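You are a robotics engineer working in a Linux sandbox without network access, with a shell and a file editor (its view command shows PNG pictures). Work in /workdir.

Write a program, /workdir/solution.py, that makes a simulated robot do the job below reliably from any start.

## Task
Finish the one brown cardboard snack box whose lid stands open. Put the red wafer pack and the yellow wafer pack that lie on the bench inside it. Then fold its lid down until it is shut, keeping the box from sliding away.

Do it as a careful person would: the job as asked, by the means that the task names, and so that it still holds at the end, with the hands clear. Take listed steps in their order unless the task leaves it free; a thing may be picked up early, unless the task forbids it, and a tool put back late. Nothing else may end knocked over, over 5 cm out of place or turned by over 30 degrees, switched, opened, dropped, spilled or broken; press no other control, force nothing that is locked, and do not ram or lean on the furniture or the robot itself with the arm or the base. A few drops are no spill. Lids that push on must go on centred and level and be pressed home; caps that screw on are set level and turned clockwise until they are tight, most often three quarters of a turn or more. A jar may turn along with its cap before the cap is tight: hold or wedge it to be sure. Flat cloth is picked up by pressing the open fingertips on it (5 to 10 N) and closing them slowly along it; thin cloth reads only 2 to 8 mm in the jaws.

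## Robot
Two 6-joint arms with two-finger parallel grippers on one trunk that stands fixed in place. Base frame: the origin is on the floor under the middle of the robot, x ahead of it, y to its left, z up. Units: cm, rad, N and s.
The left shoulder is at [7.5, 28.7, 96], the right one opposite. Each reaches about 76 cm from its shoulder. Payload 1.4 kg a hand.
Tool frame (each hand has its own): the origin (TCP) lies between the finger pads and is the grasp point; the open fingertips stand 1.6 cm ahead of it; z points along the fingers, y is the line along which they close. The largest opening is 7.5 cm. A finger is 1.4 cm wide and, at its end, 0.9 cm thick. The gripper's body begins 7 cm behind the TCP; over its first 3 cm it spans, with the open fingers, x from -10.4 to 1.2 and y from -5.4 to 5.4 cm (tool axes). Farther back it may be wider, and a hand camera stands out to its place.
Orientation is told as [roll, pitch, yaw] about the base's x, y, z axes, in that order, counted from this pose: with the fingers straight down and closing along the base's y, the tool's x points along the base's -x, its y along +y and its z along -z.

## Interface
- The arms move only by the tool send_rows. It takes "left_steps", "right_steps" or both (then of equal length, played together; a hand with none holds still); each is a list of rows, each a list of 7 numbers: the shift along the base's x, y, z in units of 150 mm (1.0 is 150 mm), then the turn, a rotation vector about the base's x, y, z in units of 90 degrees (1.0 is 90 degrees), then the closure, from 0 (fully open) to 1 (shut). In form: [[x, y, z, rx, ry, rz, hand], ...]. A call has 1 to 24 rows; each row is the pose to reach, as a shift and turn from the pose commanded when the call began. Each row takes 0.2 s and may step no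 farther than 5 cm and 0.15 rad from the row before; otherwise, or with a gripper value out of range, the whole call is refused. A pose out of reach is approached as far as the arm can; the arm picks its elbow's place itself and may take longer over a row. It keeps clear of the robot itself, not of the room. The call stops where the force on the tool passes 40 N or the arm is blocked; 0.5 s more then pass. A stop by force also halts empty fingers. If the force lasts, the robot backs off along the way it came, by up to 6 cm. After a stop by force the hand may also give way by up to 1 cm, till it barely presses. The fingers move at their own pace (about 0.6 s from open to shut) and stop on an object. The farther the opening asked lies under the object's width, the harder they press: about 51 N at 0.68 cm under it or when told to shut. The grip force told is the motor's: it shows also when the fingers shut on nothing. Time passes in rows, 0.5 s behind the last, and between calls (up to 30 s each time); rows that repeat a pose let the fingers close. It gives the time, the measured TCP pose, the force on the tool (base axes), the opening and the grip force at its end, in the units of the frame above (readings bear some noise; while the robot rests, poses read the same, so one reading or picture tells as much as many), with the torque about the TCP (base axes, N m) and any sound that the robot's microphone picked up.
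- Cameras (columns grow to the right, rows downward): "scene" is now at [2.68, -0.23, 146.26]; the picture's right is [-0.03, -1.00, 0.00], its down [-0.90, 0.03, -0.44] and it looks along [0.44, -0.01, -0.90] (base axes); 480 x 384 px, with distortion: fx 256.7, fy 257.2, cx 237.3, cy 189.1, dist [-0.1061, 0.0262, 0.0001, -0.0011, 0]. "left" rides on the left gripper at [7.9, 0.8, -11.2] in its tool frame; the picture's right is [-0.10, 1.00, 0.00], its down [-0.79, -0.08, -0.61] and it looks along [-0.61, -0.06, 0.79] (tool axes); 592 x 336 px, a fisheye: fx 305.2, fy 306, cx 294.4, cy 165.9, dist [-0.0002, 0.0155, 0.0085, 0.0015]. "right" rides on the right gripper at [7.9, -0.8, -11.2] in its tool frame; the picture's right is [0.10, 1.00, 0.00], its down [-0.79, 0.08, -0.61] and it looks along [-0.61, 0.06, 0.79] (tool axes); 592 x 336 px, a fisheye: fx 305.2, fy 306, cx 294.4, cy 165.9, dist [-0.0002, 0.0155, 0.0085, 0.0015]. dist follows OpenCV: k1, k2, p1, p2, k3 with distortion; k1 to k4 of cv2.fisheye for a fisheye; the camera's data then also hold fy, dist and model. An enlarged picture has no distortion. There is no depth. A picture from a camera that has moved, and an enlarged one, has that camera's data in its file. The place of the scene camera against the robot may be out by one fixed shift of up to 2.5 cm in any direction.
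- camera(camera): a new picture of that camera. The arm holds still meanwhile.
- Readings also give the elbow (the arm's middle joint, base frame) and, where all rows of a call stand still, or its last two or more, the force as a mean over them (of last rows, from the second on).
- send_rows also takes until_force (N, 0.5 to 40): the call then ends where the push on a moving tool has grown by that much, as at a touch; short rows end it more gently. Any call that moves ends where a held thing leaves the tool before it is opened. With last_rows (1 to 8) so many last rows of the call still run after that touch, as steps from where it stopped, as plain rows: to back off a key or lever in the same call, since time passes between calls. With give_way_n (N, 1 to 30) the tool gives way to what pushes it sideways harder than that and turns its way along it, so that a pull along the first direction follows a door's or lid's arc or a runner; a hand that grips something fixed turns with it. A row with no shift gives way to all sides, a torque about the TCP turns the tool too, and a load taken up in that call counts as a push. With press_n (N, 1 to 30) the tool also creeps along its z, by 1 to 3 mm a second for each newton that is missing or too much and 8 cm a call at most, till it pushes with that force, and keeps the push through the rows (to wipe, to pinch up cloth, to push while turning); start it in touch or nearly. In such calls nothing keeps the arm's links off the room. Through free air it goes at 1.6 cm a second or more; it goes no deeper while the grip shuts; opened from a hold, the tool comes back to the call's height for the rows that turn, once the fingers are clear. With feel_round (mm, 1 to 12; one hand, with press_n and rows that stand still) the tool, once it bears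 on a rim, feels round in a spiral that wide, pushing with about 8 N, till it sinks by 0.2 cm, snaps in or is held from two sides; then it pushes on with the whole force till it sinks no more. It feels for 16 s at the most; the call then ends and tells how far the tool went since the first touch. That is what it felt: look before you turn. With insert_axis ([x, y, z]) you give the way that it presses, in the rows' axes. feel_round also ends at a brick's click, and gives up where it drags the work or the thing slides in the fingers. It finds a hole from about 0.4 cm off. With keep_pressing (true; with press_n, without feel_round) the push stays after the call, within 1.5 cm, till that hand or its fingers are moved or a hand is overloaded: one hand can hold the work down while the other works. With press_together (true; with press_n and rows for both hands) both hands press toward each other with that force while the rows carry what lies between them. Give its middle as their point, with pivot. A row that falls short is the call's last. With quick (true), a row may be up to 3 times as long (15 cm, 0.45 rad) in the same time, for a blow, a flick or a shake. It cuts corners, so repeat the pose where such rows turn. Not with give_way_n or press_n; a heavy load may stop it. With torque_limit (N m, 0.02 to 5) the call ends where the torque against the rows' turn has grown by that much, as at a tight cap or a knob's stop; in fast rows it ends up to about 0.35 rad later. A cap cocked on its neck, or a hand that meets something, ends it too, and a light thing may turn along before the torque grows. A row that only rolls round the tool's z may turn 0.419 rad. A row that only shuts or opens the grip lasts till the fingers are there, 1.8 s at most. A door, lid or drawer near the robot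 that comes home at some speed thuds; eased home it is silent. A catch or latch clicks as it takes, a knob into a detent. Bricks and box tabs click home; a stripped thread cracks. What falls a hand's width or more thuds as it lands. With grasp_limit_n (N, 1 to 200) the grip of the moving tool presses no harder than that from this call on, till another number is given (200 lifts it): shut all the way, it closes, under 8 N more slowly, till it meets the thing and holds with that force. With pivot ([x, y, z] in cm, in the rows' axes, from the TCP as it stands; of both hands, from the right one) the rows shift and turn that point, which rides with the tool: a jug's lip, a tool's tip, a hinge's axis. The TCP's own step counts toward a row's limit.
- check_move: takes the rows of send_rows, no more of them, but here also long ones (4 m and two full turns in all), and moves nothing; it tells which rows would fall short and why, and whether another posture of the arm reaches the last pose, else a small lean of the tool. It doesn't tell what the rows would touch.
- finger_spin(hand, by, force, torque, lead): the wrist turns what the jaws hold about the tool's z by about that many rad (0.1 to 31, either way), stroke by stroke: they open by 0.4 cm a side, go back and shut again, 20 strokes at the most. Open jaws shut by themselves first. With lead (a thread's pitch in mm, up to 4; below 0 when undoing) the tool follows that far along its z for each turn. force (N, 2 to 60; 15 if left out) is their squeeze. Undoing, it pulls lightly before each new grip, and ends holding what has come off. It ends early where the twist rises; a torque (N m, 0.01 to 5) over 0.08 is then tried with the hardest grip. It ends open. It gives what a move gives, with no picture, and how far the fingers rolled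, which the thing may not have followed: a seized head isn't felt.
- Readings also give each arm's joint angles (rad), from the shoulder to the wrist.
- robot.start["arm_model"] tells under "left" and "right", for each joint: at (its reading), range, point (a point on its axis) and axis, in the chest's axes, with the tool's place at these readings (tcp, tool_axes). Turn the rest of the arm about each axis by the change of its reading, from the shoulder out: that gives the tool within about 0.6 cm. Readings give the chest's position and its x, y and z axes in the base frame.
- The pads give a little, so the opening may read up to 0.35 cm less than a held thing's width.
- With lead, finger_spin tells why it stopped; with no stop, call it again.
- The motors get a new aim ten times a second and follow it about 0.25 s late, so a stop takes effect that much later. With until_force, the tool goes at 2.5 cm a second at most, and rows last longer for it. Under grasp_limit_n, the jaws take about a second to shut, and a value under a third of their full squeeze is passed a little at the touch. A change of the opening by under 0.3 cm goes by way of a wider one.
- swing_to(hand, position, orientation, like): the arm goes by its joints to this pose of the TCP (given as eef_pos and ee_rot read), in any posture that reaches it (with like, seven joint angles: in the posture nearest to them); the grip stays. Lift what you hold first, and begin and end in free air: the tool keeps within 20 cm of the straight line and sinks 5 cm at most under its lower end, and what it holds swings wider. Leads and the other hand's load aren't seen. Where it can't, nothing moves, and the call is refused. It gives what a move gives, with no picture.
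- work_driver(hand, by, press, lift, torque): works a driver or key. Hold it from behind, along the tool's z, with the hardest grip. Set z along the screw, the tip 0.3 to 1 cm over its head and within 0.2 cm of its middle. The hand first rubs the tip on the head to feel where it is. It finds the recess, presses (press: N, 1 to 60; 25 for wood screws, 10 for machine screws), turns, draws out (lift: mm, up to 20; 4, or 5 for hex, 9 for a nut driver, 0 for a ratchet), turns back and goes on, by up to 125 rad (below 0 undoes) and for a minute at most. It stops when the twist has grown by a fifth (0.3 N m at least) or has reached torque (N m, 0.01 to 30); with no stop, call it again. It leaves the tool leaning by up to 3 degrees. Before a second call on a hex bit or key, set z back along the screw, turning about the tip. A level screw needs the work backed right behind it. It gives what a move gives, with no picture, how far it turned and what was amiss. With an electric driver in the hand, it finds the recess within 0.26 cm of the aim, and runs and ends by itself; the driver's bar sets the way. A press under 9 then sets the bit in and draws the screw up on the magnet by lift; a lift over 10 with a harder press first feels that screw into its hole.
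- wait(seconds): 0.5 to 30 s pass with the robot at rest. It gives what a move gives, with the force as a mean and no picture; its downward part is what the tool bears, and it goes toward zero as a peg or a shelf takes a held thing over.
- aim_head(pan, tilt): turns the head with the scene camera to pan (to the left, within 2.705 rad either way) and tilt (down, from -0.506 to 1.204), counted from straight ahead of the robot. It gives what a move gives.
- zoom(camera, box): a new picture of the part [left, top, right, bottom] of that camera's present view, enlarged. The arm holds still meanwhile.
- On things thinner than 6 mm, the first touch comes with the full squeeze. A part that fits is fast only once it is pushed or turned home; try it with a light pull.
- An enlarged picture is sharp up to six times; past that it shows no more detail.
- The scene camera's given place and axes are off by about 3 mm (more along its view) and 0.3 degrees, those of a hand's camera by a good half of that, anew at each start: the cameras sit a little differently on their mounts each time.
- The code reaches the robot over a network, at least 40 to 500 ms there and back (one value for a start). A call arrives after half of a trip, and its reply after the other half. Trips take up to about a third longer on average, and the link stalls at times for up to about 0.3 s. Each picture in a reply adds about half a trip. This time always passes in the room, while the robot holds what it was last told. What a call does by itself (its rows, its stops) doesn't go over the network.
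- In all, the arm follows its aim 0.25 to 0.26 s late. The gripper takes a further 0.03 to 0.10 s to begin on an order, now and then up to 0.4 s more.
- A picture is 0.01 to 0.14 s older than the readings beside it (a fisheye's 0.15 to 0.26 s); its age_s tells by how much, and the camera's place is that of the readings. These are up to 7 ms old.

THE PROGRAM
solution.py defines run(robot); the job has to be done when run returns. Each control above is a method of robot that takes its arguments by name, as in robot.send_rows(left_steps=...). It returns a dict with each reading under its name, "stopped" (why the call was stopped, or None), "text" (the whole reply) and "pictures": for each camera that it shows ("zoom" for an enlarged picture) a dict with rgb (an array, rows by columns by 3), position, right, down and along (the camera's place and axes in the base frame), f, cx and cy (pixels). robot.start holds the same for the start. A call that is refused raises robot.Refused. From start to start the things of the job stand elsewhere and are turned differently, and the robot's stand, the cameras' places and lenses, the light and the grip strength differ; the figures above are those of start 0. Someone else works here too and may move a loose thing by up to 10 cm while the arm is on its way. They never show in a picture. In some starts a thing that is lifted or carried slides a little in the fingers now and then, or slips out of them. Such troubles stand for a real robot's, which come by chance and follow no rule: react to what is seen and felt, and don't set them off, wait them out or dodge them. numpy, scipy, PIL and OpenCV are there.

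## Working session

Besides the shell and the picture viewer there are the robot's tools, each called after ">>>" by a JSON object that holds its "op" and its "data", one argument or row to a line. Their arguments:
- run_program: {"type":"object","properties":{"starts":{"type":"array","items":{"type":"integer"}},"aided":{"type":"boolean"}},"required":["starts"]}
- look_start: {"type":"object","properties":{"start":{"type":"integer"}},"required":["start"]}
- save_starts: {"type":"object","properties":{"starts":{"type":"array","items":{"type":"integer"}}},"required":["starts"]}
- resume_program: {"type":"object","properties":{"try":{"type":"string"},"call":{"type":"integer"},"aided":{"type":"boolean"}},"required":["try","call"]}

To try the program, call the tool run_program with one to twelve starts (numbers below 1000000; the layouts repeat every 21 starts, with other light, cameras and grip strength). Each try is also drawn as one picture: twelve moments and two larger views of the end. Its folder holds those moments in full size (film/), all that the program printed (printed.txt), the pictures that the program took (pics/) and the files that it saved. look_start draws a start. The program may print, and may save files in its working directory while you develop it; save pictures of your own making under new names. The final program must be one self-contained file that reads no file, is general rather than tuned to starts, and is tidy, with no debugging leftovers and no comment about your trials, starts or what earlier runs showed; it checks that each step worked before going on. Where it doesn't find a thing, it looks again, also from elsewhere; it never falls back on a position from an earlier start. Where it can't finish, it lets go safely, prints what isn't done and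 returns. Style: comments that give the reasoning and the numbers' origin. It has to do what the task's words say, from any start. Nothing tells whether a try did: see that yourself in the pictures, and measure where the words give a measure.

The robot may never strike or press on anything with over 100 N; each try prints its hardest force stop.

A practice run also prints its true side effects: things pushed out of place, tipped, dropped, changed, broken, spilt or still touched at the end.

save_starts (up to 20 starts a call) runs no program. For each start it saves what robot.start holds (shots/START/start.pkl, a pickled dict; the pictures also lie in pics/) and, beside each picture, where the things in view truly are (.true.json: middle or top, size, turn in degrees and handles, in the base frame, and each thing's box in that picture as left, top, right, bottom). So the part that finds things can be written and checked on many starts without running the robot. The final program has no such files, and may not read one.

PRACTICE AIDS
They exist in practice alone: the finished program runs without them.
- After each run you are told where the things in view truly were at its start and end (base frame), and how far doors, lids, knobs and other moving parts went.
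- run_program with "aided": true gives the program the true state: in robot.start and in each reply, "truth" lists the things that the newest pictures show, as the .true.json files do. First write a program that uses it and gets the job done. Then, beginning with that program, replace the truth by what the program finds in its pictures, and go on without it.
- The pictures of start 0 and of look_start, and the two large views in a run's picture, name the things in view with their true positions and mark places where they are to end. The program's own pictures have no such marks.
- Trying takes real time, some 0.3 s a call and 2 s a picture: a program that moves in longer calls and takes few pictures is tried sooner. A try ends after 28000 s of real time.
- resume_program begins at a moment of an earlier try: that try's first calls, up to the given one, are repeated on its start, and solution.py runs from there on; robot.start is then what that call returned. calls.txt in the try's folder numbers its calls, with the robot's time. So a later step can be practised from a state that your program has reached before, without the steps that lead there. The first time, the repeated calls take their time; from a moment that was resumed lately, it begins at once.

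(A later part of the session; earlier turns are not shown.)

```bash
cd /workdir; cat src/a_geometry.py src/d_job.py
```

```text
"""Put the red and the yellow wafer pack into the open snack box and fold its lid shut.

The head camera finds the things on the bench.  Its place is uncertain by 2.5 cm and the hands
lie some degrees off their readings, so each hand measures a thing again with its own camera
just before it works on it.  Both fit the edges of a model of the box or pack to the picture.
The bench lies near the end of the arms' reach, so hand poses are searched for, with a model of
the arm and the hand, rather than fixed.  Units: cm, rad, N.
"""
import copy
import functools
import itertools
from collections import Counter, namedtuple

import cv2
import numpy as np
from scipy.ndimage import maximum_filter
from scipy.sparse.csgraph import dijkstra
from scipy.spatial.transform import Rotation

# ------------------------------------------------------------------------------- geometry

X, Y, Z = np.eye(3)
DOWN = np.diag([-1.0, 1.0, -1.0])        # the tool's axes at roll = pitch = yaw = 0
SIDE = {"left": 1.0, "right": -1.0}
OTHER = {"left": "right", "right": "left"}
rad = np.radians

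# A place and the matrix whose columns are the axes there; both may be stacks of many.
Pose = namedtuple("Pose", "p R")


def unit(v):
    return v / np.linalg.norm(v, axis=-1, keepdims=True)


def rot(vector):
    return Rotation.from_rotvec(vector).as_matrix()


def turn(axis, angles):
    """Turns about a unit axis by an array of angles, by Rodrigues' formula."""
    cross, angles = np.cross(np.eye(3), axis), np.asarray(angles)[..., None, None]
    return np.eye(3) + np.sin(angles) * cross + (1 - np.cos(angles)) * (cross @ cross)


def rotvec(R):
    return Rotation.from_matrix(R).as_rotvec()


def apply(R, v):
    return (R @ np.asarray(v, float)[..., None])[..., 0]


def compose(a, b):
    """The pose b, which is told in the frame a, in the frame that a is told in."""
    return Pose(a.p + apply(a.R, b.p), a.R @ b.R)


def invert(a):
    back = np.swapaxes(a.R, -1, -2)
    return Pose(-apply(back, a.p), back)


def shifted(pose, by):
    return Pose(pose.p + by, pose.R)


def take(poses, index):
    return Pose(poses.p[index], poses.R[index])


def stack(poses):
    return Pose(np.array([a.p for a in poses]), np.array([a.R for a in poses]))


def to_world(pose, points):
    """Points (n, 3) of a frame in the world; of a stack of N frames, (N, n, 3)."""
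    return points @ np.swapaxes(pose.R, -1, -2) + pose.p[..., None, :]


def to_local(pose, points):
    return (points - pose.p) @ pose.R


def yaw_of(R):
    return np.arctan2(R[1, 0], R[0, 0])


def grid(*values):
    """All combinations of the values, as one flat array for each."""
    return [a.ravel() for a in np.meshgrid(*values, indexing="ij")]


# ------------------------------------------------------------------------------ the things

# The box's frame: origin under the middle of its floor, x along the hinge, y toward the hinge.
# Its measures come from fitting this model to enlarged pictures of it.
BOX_X, BOX_Y, BOX_H = 6.87, 5.8, 6.42    # half length, half width and height, outside
ROOM_X, ROOM_Y = 6.45, 5.5               # half length and half width, inside
FLOOR = 0.1                              # thickness of the card
HINGE = np.array([0.0, 5.87, 6.59])
LID_X, LID_LENGTH, FLAP = 7.02, 11.72, 2.97
LID_OPEN = rad(117.4)                    # where the open lid rests by its own weight
COLOURS = ("red", "yellow")
PACK = np.array([4.6, 2.0, 1.0])         # half sizes of a wafer pack
STRIPE = -1.1                            # where its label turns white, across its width

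Box = namedtuple("Box", "pose lid")
Block = namedtuple("Block", "pose half")


def lid_frame(angle):
    """In the box's frame: x along the hinge, -y toward the lid's free edge, z out of its top."""
    return Pose(HINGE, turn(X, -angle))


def corners(half):
    return np.array(list(itertools.product((-1, 1), repeat=3))) * half


def lying(pack):
    """A pack as a block with its x along the pack's length and its z most nearly upward."""
    up = 1 + np.abs(pack.R[2, 1:]).argmax()
    x, z = pack.R[:, 0], pack.R[:, up] * np.sign(pack.R[2, up])
    return Block(Pose(pack.p, np.column_stack([x, np.cross(z, x), z])), PACK[[0, 3 - up, up]])


def outside(*excess):
    """Signed distance to a block from how far a point exceeds its half size along each axis."""
    return (np.sqrt(sum(np.maximum(e, 0) ** 2 for e in excess))
            + np.minimum(np.maximum.reduce(excess), 0))


def block_distance(block, points):
    return outside(*np.moveaxis(np.abs(to_local(block.pose, points)) - block.half, -1, 0))


def wall_distance(box, points):
    x, y, z = np.moveaxis(np.abs(to_local(box.pose, points)), -1, 0)
    ring = np.maximum(outside(x - BOX_X, y - BOX_Y), np.minimum(ROOM_X - x, ROOM_Y - y))
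    return outside(ring, z - BOX_H)


def lid_distance(box, points):
    x, y, z = np.moveaxis(to_local(compose(box.pose, lid_frame(box.lid)), points), -1, 0)
    solid = outside(np.abs(x) - LID_X, np.abs(y + LID_LENGTH / 2) - LID_LENGTH / 2,
                    np.abs(z + FLAP / 2) - FLAP / 2)
    hollow = np.minimum.reduce([LID_X - np.abs(x), y + LID_LENGTH, -z]) - 2 * FLOOR
    return np.maximum(solid, hollow)


# ------------------------------------------------------------------------------- the robot

# Link lengths and joint ranges, from robot.start["arm_model"] (both arms are built alike).
BASE = np.array([6.0, 30.0, 96.0])       # on the left arm's first axis, at shoulder height
SHOULDER, UPPER_ARM, FOREARM = 2.0, 26.4, np.array([24.5, 6.0])
WRIST_LINK = 7.4
WRIST = np.array([-4.4, 0.0, -16.63])    # where the last two axes meet, in the tool's frame
LOWEST = np.array([-2.583, -1.536, 0.035, -1.536, 0.035, -2.059])
HIGHEST = np.array([3.019, 2.059, 3.054, 1.536, 3.107, 2.059])
FULL_OPENING = 7.5
TIP = np.array([0.0, 0.0, 1.6])
CAMERA = np.array([7.9, 0.0, -11.2])     # near enough for aiming it; pictures tell their own pose

# A finger is a triangular wedge.  Rows, measured in side views of the hand: z, least x, greatest
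# x, thickness.
FINGER = np.array([[-6.8, -9.6, 0.7, 2.3], [-5.9, -9.6, 0.7, 2.3], [-4.6, -7.8, 0.7, 2.3],
                   [-3.4, -5.8, 0.7, 1.9], [-1.75, -3.7, 0.7, 1.35], [0.2, -1.9, 0.65, 0.85],
                   [1.6, -0.5, 0.6, 0.5]])
# Balls (x, y, z, radius) that cover the rest of the hand, from the same views.
PALM = np.array(
    [(x, y, -8.0, 1.5) for x in np.linspace(-8.9, -0.3, 6) for y in np.linspace(-3.8, 3.8, 5)]
    + [(-4.4, 0, -11, 3.3), (-4.4, 0, -14, 3.3), (-8.3, 0, -10, 1.8)]      # motor
    + [(x, 0, -12.7, 1.0) for x in np.arange(0.5, 7, 1.2)]                 # camera's stalk
    + [(8.5, 0, -12, 2.2)])                                                # camera


@functools.lru_cache(64)
def finger_points(width, step=0.8):
    """Points about a step apart on the outer faces and along the edges of both fingers."""
    points = []
    for z in np.arange(FINGER[-1, 0], FINGER[0, 0], -step):
        low, high, thick = (np.interp(z, FINGER[:, 0], FINGER[:, k]) for k in (1, 2, 3))
        points += [(x, width / 2 + thick, z) for x in np.linspace(low, high, 2 + int((high - low) / step))]
        points += [(x, width / 2 + t, z) for x in (low, high) for t in np.arange(0, thick - step / 4, step)]
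    points = np.array(points)
    return np.concatenate([points, points * [1, -1, 1]])


def joints_for(side, pose):
    """Joint angles for tool poses (elbow up), and the cm that the arm could stretch farther.

    A pose that is too far is drawn in till the elbow keeps 0.2 rad: straighter, the arm wobbles.
    """
    wrist = pose.p + apply(pose.R, WRIST) - BASE * [1, SIDE[side], 1]
    heading = np.arctan2(wrist[..., 1], wrist[..., 0])
    R = turn(Z, -heading) @ pose.R                     # the arm now lies in the x-z plane
    pitch = np.arctan2(-R[..., 0, 2], -R[..., 2, 2])
    lean = np.arcsin(np.clip(R[..., 1, 2], -1, 1))
    rest = turn(X, -lean) @ turn(Y, -pitch) @ R @ DOWN
    roll = np.arctan2(rest[..., 1, 0], rest[..., 0, 0])
    out = np.hypot(wrist[..., 0], wrist[..., 1]) - SHOULDER + WRIST_LINK * np.sin(pitch)
    up = wrist[..., 2] + WRIST_LINK * np.cos(pitch)
    span, fore = np.hypot(out, up), np.hypot(*FOREARM)
    bend = np.arccos(np.clip((span**2 - UPPER_ARM**2 - fore**2) / (2 * UPPER_ARM * fore), -1, np.cos(0.2)))
    shoulder = np.arctan2(out, up) - np.arctan2(fore * np.sin(bend), UPPER_ARM + fore * np.cos(bend))
    elbow = bend + np.arctan2(FOREARM[1], FOREARM[0])
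    s = SIDE[side]
    q = np.stack([-s * heading, shoulder, elbow, pitch - shoulder - elbow + np.pi,
                  np.pi / 2 + s * lean, s * roll], -1)
    return q, UPPER_ARM + fore - span


def arm_at(side, q):
    """For joint angles: the tool's pose, and balls (centres, radii) that cover the arm."""
    s = SIDE[side]
    q = np.moveaxis(q, -1, 0)
    R = turn(Z, -s * q[0])
    shoulder = BASE * [1, s, 1] + apply(R, SHOULDER * X)
    R = R @ turn(Y, q[1])
    elbow = shoulder + apply(R, UPPER_ARM * Z)
    R = R @ turn(Y, q[2] - np.pi / 2)
    knuckle = elbow + apply(R, [FOREARM[0], 0, FOREARM[1]])
    R = R @ turn(Y, q[3] - np.pi / 2)
    wrist, outward = knuckle - apply(R, WRIST_LINK * Z), R[..., 0]
    R = R @ turn(X, s * (q[4] - np.pi / 2)) @ turn(Z, s * q[5]) @ DOWN
    # The wrist's second motor, 3.8 cm in radius, stands 9.7 cm out along its axis.
    balls = [wrist, wrist + 5 * outward, wrist + 7.5 * outward, (wrist + knuckle) / 2 + 2 * outward]
    balls += [knuckle + t * (elbow - knuckle) for t in np.linspace(0, 1, 6)]
    return Pose(wrist - apply(R, WRIST), R), np.stack(balls, -2), np.full(len(balls), 4.3)


# ------------------------------------------------------------------------------- the hands

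SQUEEZE = 20.0           # N: ample for 25 g, and gentle on wafers
SHUT = rad(2.5)          # the lid's edge then stands 0.5 cm high at most
ROWS_PER_CALL = 24
TRIES = 9                # for each pack and the lid; a pack takes three if it is dragged and regripped
USUAL_LEAD = Pose(0.4 * Z, np.eye(3))    # an arm rests from 1.3 cm under its command to 0.5 over it


class Setback(Exception):
    """A step has not worked; the job goes on from a new look at the bench."""


def difference(a, b):
    """The distance and the angle between two poses."""
    return np.linalg.norm(a.p - b.p), np.linalg.norm(rotvec(a.R @ b.R.T))


def near(a, b):
    """Whether two poses differ by no more than a hand's readings stray between postures."""
    distance, angle = difference(a, b)
    return distance < 1.6 and angle < 0.15


def like(pack, other):
    """A pack looks much the same turned over or end for end: the reading of it nearest to other."""
    turns = [pack.R * signs for signs in ((1, 1, 1), (-1, -1, 1), (1, -1, -1), (-1, 1, -1))]
    return Pose(pack.p, max(turns, key=lambda R: np.trace(R.T @ other.R)))


class Hand(Arm):
    """An arm that is driven and read, with its camera and what it holds."""

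    def __init__(self, robot, side):
        super().__init__(side)
        self.robot = robot
        self.note(robot.start)
        self.command = self.reading
        self.lead = Pose(0 * Z, np.eye(3))      # how far the command must lead a soft arm
        self.closure = 0.0
        self.sighted = False                    # whether shift and slack have been measured
        self.colour = self.seat = None          # the pack in the jaws and its pose there
        self.origin = None                      # where that pack lay, and the pose it was lifted to
        picture = robot.start["pictures"][side]
        self.mount = compose(invert(self.reading), camera_of(picture))
        # This window enlarges to a square that runs from the palm to 9 degrees past the tool's z.
        rows, columns = picture["rgb"].shape[:2]
        self.window = [int(0.17 * columns), 0, int(0.83 * columns), int(0.66 * rows)]

    def note(self, reply):
        angles = reply[self.side + "_ee_rot"]
        self.reading = Pose(np.array(reply[self.side + "_eef_pos"], float),
                            Rotation.from_euler("xyz", angles).as_matrix() @ DOWN)
        self.width = reply[self.side + "_width"]

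    @property
    def pose(self):
        return self.from_reading(self.reading)

    @property
    def held(self):
        return self.seat and gripped(self.seat)

    def send(self, commands, **options):
        """Play poses, told like the readings, as one row each.

        Rows count from the pose last commanded.  A call that ends early leaves that near the reading.
        """
        for first in range(0, len(commands), ROWS_PER_CALL):
            part = commands[first:first + ROWS_PER_CALL]
            rows = [[*((a.p - self.command.p) / 15).tolist(),
                     *(rotvec(a.R @ self.command.R.T) / (np.pi / 2)).tolist(), self.closure] for a in part]
            reply = self.robot.send_rows(**{self.side + "_steps": rows}, **options)
            self.note(reply)
            self.command = part[-1]
            if reply["stopped"] or "out of reach" in reply["text"]:
                self.command, self.lead = self.reading, USUAL_LEAD
                raise Setback(f"the {self.side} arm was stopped ({reply['stopped'] or 'out of reach'})")

    def within_reach(self, command):
        """A row that is out of reach would end its call."""
        return arm_at(self.side, joints_for(self.side, command)[0].clip(LOWEST + 0.02, HIGHEST - 0.02))[0]

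    def follow(self, poses, steps):
        """Go straight from pose to pose, so many cm and at most 0.1 rad a row, and come to rest."""
        commands = [self.command]
        for pose, step in zip(poses, np.broadcast_to(steps, len(poses))):
            start, aim = commands[-1], self.to_reading(pose)
            aim = self.within_reach(Pose(aim.p + self.lead.p, self.lead.R @ aim.R))
            shift, swing = aim.p - start.p, rotvec(aim.R @ start.R.T)
            count = 1 + int(max(np.linalg.norm(shift) / step, np.linalg.norm(swing) / 0.1))
            commands += [self.within_reach(Pose(start.p + t * shift, rot(t * swing) @ start.R))
                         for t in np.arange(1, count + 1) / count]
        self.send(commands[1:] + commands[-1:])

    def settle(self, pose, step=1.2):
        """Go to a pose, and make up for sag and friction until the reading is within 2 mm of it."""
        self.follow([pose], step)
        for _ in range(3):
            distance, angle = difference(pose, self.pose)
            if distance < 0.2 and angle < 0.025 or distance > 3:
                break
            # A lead of 2 cm presses with 12 N; what needs more is in the way.
            lead = self.lead.p + 0.8 * (pose.p - self.pose.p)
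            self.lead = Pose(lead / max(1, np.linalg.norm(lead) / 2),
                             rot(0.6 * rotvec(pose.R @ self.pose.R.T).clip(-0.05, 0.05)) @ self.lead.R)
            self.follow([pose], step)
        if difference(pose, self.pose)[0] > 1.2:
            self.lead, self.sighted = USUAL_LEAD, False
            raise Setback(f"the {self.side} hand is held up on its way")
< truncated lines 343-526 >
...    corners = route(hand, self.room, goal, width, hand.held, other.outline(other.pose, other.width),
                        margin if hand.sighted else margin + 3)
        if corners is None:
            raise Setback(f"the {hand.side} arm has no free way")
        hand.sweep(corners)

    def park(self, hand):
        """Take the hand out of the head camera's way.  With a load it stays low over the bench."""
        goal = hand.parking()
        if hand.held:
            places = [shifted(hand.origin[1], up * Z) for up in (0, 6, 12, 18)]
            goal = max(places, key=lambda pose: min(hand.clearance(self.room, pose, hand.width, hand.held), 2.5))
        if difference(hand.pose, goal)[0] > 3:
            if self.room:
                self.travel(hand, goal, 4.0)
            else:                                       # the hands begin well above the bench
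                hand.follow([goal], 3.2)

    def sight_box(self, hand, view):
        """Measure the errors of the hand's readings against the box.  Tells whether that worked.

        At first they add up the head camera's 2.5 cm and the hand's 2 cm and 6 degrees; later only
        what a change of posture does to them.
        """
        span, shift, twist = (2.0, 0.5, 0.02) if hand.sighted else (6.5, 2.5, 0.07)
        box, view = self.room.box, self.behind_arms(view, [self.other(hand)])
        if hand.seat:
            view = view.without([to_world(compose(hand.pose, hand.seat), corners(PACK + 0.2))])
        fit = fit_nearby(view, box_shape(box.lid), box.pose, span, (shift,) * 3 + (twist,) * 3, hand.pose.p)
        if fit.count < 60:                              # too little is in sight to tell either way
            return False
        hand.sighted = fit.score > GOOD_FIT
        if hand.sighted:
            hand.align(fit.pose, box.pose)
        return hand.sighted

    def visit_box(self, hand, colour=None):
        """Look at the box from above, from up to three places, until it is measured and, if a colour
        is named, that pack is seen in it or clearly seen elsewhere.  Returns the pack's best fit."""
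        if not hand.held:
            hand.open_to(FULL_OPENING)
        fits, seen = [], False
        for pose in box_looks(hand, self.room, hand.held, 3.5 if hand.sighted else 6.5):
            self.travel(hand, pose)
            view = hand.look()
            self.watch_box()
            if not (hand.sighted and self.sight_box(hand, view) or self.sight_box(hand, view)):
                continue
            seen, view.camera = True, compose(hand.pose, hand.mount)
            # In the box a pack may lie on the other.
            fit = colour and find_pack(view, colour, self.room.box, (0, 2 * PACK[2]), 0.4, 0.03)
            fits += [fit] if fit else []
            if not colour or fit and fit.score > (0.75 if self.room.in_box(fit.pose) else SURE_PACK):
                break
        if not seen:
            raise Setback(f"the {hand.side} hand does not see the box")
        return max(fits, key=lambda fit: fit.score + 0.1 * self.room.in_box(fit.pose), default=None)

    def look_for(self, hand, colour):
        """Look into and round the box for a pack.  Tells whether it was found."""
        fit = self.visit_box(hand, colour)
        if fit:
            self.room = self.room.having(colour, fit.pose)
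            if self.room.in_box(fit.pose):
                self.stowed[colour] = compose(invert(self.room.box.pose), fit.pose)
        return bool(fit)

    def sight_pack(self, hand, colour):
        """Measure the pack with the hand's camera, and note its place."""
        known = self.room.packs[colour]
        height = max(to_world(known, corners(PACK))[:, 2].min() - self.room.bench, 0)
        fit = find_pack(hand.look(), colour, self.room.box, height + np.array([0, -0.8, 0.8]), 0.7, 0.025, known)
        known = fit and like(known, fit.pose)
        if not fit or fit.score < 0.8 and not near(fit.pose, known):
            raise Setback(f"the {colour} pack is not where it was")
        # A slight tilt is more likely the hand's error than the pack's.
        swing = rotvec(fit.pose.R @ known.R.T)
        level = np.hypot(*swing[:2]) < 0.12
        self.room = self.room.having(colour, Pose(fit.pose.p, turn(Z, swing[2]) @ known.R) if level else fit.pose)

    def sight_load(self, hand, view):
        """Make sure that the pack is still held, and measure how it sits between the jaws."""
        if not hand.holds():
            raise Setback(f"the {hand.colour} pack has slipped out")
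        view = copy.copy(view)
        view.camera = hand.mount
        fit = find_held(view, hand.colour, hand.seat)
        if fit:
            hand.seat = fit.pose

    # ---- the packs

    def fetch(self, colour, grasp):
        """Grip the pack, steering by the hand's camera on the way down, and lift it.

        Returns False if what the hand has measured of itself or of the pack calls for a new plan.
        """
        hand, planned, pose = grasp.arm, self.room.packs[colour], grasp.pose
        if not hand.sighted:
            self.visit_box(hand)
            return False
        hand.open_to(GRIP_OPENING)
        self.travel(hand, backed(pose, HOVER))
        self.watch_box()
        try:
            for back in (3.0, 0.0, 0.0):
                self.sight_pack(hand, colour)
                pack = self.room.packs[colour]
                planned = like(planned, pack)
                followed = compose(pack, compose(invert(planned), grasp.pose))
                if not near(pack, planned) or hand.reach(followed) < 0.4:
                    return False
                pose = followed
                hand.settle(backed(pose, back))
            hand.work_jaws(0)
            hand.seat = seat_after(hand.pose, pack)
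            if not hand.holds():
                hand.seat = None
                hand.work_jaws(GRIP_OPENING)
                raise Setback(f"the grip on the {colour} pack has failed")
            hand.colour, hand.origin = colour, (pack, shifted(pose, grasp.lift))
            self.room = self.room.without(colour)
            hand.follow([shifted(pose, 0.8 * Z), shifted(pose, grasp.lift)], 1.0)
        finally:
            if not hand.seat:
                hand.follow([backed(pose, HOVER)], 1.5)
        self.sight_load(hand, hand.look())
        return True

    def drag(self, colour):
        """Slide a pack that no hand can grip out into the open."""
        plan = drag_plan(self.hands, self.room, colour, self.spots)
        if not plan:
            raise Setback(f"the {colour} pack lies where no hand can get at it")
        _, hand, touch, step = plan
        self.park(self.other(hand))
        if not hand.sighted:
            self.visit_box(hand)
        hand.open_to(0)
        self.approach(hand, over(touch))
        press = shifted(touch, -1.2 * Z)                # about 7 N, and still short of the bench
        hand.follow([touch, press, shifted(press, step), shifted(touch, step), shifted(over(touch), step)], 0.7)

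    def let_go(self, hand, release):
        """Lower the pack from the entry, open the jaws a little and draw them out the same way."""
        try:
            hand.settle(release.entry)
            hand.settle(release.pose, 1.0)
            if not hand.holds():
                raise Setback(f"the {hand.colour} pack has slipped out")
            hand.work_jaws(2 * hand.held.half[1] + RELEASE_GAP)
            hand.colour = hand.seat = None
        finally:
            hand.follow([release.entry], 1.2)

    def put_in_box(self, hand, side_costs):
        """Returns False, with the pack still held, if the hand cannot get it in with this grip."""
        colour = hand.colour
        for _ in range(3):
            if not hand.sighted:
                self.visit_box(hand)
            release = release_in_box(hand, self.room, hand.held, side_costs)
            if not release:
                return False
            planned = hand.seat
            self.travel(hand, release.entry)
            view = hand.look()
            self.sight_load(hand, view)
            self.watch_box()
            self.sight_box(hand, view)
            # The plan stands if the pack has not slid by more than the clearance allows for.
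            distance, angle = difference(like(hand.seat, planned), planned)
            if hand.sighted and distance + 0.5 * PACK[0] * angle < 0.6:
                self.let_go(hand, release)
                if not self.look_for(hand, colour):
                    raise Setback(f"the {colour} pack is not to be seen in the box")
                return True
        raise Setback(f"the {colour} pack cannot be lined up with the box")

    def put_on_bench(self, hand, spot):
        release = best_release(hand, self.room, hand.held, spot, spot_landings(rad([0, -15, 15])))
        if not release:
            raise Setback(f"the {hand.colour} pack cannot be put down")
        self.travel(hand, release.entry)
        self.let_go(hand, release)

    def put_back(self, hand):
        pack = hand.origin[0]
        self.put_on_bench(hand, Pose(np.append(pack.p[:2], self.room.bench), turn(Z, yaw_of(pack.R))))

    def pick_up(self, colour, side_costs):
        """Plan a grip and make it, anew if the hand finds the pack elsewhere.  Returns the plan, if any."""
        for _ in range(5):
            plan = direct_plan(self.hands, self.room, colour, side_costs)
            bound = plan.cost if plan else np.inf
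            plan = relay_plan(self.hands, self.room, colour, self.spots, side_costs, bound) or plan
            if not plan:
                return None
            self.park(self.other(plan.grasp.arm))
            if self.fetch(colour, plan.grasp):
                return plan
        raise Setback(f"the {colour} pack does not keep its place")

    def stow(self, colour):
        """One step toward having this pack in the box."""
        hand = next((hand for hand in self.hands if hand.colour == colour), None)
        if not hand and (colour not in self.room.packs or self.room.over_floor(self.room.packs[colour])):
            # The head does not see it, or only over the box's wall: the hands have to look.
            for looker in self.hands:
                if self.look_for(looker, colour):
                    break
                self.park(looker)
            else:
                raise Setback(f"the {colour} pack cannot be found")
            if colour in self.stowed:
                return
        side_costs = costs_of_sides(self.hands, self.room, colour)
        if not hand:
            plan = self.pick_up(colour, side_costs)
            if not plan:
                return self.drag(colour)
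            hand = plan.grasp.arm
            if plan.spot:
                return self.put_on_bench(hand, plan.spot)
        if not self.put_in_box(hand, side_costs):
            self.put_back(hand)

    # ---- the lid

    def fold_lid(self):
        """One stroke: all the way if a hand can, else to where the next stroke is easy."""
        plan = closing_plan(self.hands, self.room, 0)
        if not plan and self.room.box.lid > rad(70):
            plan = closing_plan(self.hands, self.room, rad(45))
        if not plan:
            raise Setback("no hand can get behind the lid")
        pusher, holder, box = plan.pusher, plan.holder, self.room.box
        for hand in filter(None, (pusher, holder)):
            if not hand.sighted:
                self.visit_box(hand)
                self.park(hand)
            hand.open_to(0)
        if holder:
            self.approach(holder, before_stop(box, plan.stop))
            holder.settle(shifted(plan.stop, -0.5 * box.pose.R[:, 1]), 0.8)     # not to push the box itself
        poses, slants = push_poses(box, plan.R, plan.touch, plan.angles)
        poses = [take(poses, k) for k in range(len(plan.angles))]
        before, behind = way_behind(box, poses[0], slants[0])
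        self.approach(pusher, before)
        pusher.settle(behind)
        # The last 20 degrees go slowly, to ease the lid home.
        steps = np.where(plan.angles < rad(15), 0.12, 1.0)
        pusher.follow(poses[:plan.leave + 1], steps[:plan.leave + 1])
        self.room = self.room.with_lid(plan.angles[plan.leave])
        if holder and plan.leave + 1 < len(poses):
            holder.follow([before_stop(box, plan.stop)], 1.2)
            self.park(holder)
        # Going 0.8 cm farther than the shut lid presses its crease home with about 5 N.
        press = shifted(poses[-1], -0.8 * Z * (plan.angles[-1] == 0))
        pusher.follow(poses[plan.leave + 1:] + [press], np.append(steps[plan.leave + 1:], 0.15))
        self.room = self.room.with_lid(plan.angles[-1])
        pusher.follow(way_behind(self.room.box, poses[-1], slants[-1])[::-1], 1.0)
        if holder and plan.leave + 1 == len(poses):
            holder.follow([before_stop(box, plan.stop)], 1.2)

    def approach(self, hand, pose):
        self.travel(hand, pose)
        view = hand.look()
        self.watch_box()
        self.sight_box(hand, view)
        if not hand.sighted:
            raise Setback(f"the {hand.side} hand is not where it is thought to be")
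        hand.settle(pose)

    # ---- the whole

    def undone(self):
        left = [f"the {colour} pack is not in the box" for colour in COLOURS if colour not in self.stowed]
        return left if self.room and self.room.box.lid < SHUT else left + ["the lid is not shut"]

    def next_step(self):
        """The colour of the pack to see to, the one in a hand first, or "lid" once both are in."""
        loose = [hand.colour for hand in self.hands if hand.held]
        loose = loose or [colour for colour in COLOURS if colour not in self.stowed]
        return min(loose or ["lid"], key=lambda step: self.tries[step] // 3)

    def work(self):
        """Look, do the next step that is wanting, and look again, until none is or one is hopeless."""
        while self.tries["look"] < TRIES:
            step = "look"
            try:
                self.survey()
                step = self.next_step()
                if not self.undone() or self.tries[step] == TRIES:
                    return
                self.tries[step] += 1
                if step == "lid":
                    self.fold_lid()
                else:
                    self.stow(step)
            except (Setback, self.robot.Refused) as trouble:
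                self.tries["look"] += step == "look"
                print(f"Looking again: {trouble}.")

    def withdraw(self):
        for hand in self.hands:
            try:
                if hand.holds():
                    self.put_back(hand)
                self.park(hand)
            except (Setback, self.robot.Refused) as trouble:
                print(f"Could not withdraw: {trouble}.")


def run(robot):
    job = Job(robot)
    job.work()
    job.withdraw()
    undone = job.undone()
    print("Not done: " + "; ".join(undone) + "." if undone else "Both packs are in the box and its lid is shut.")
```

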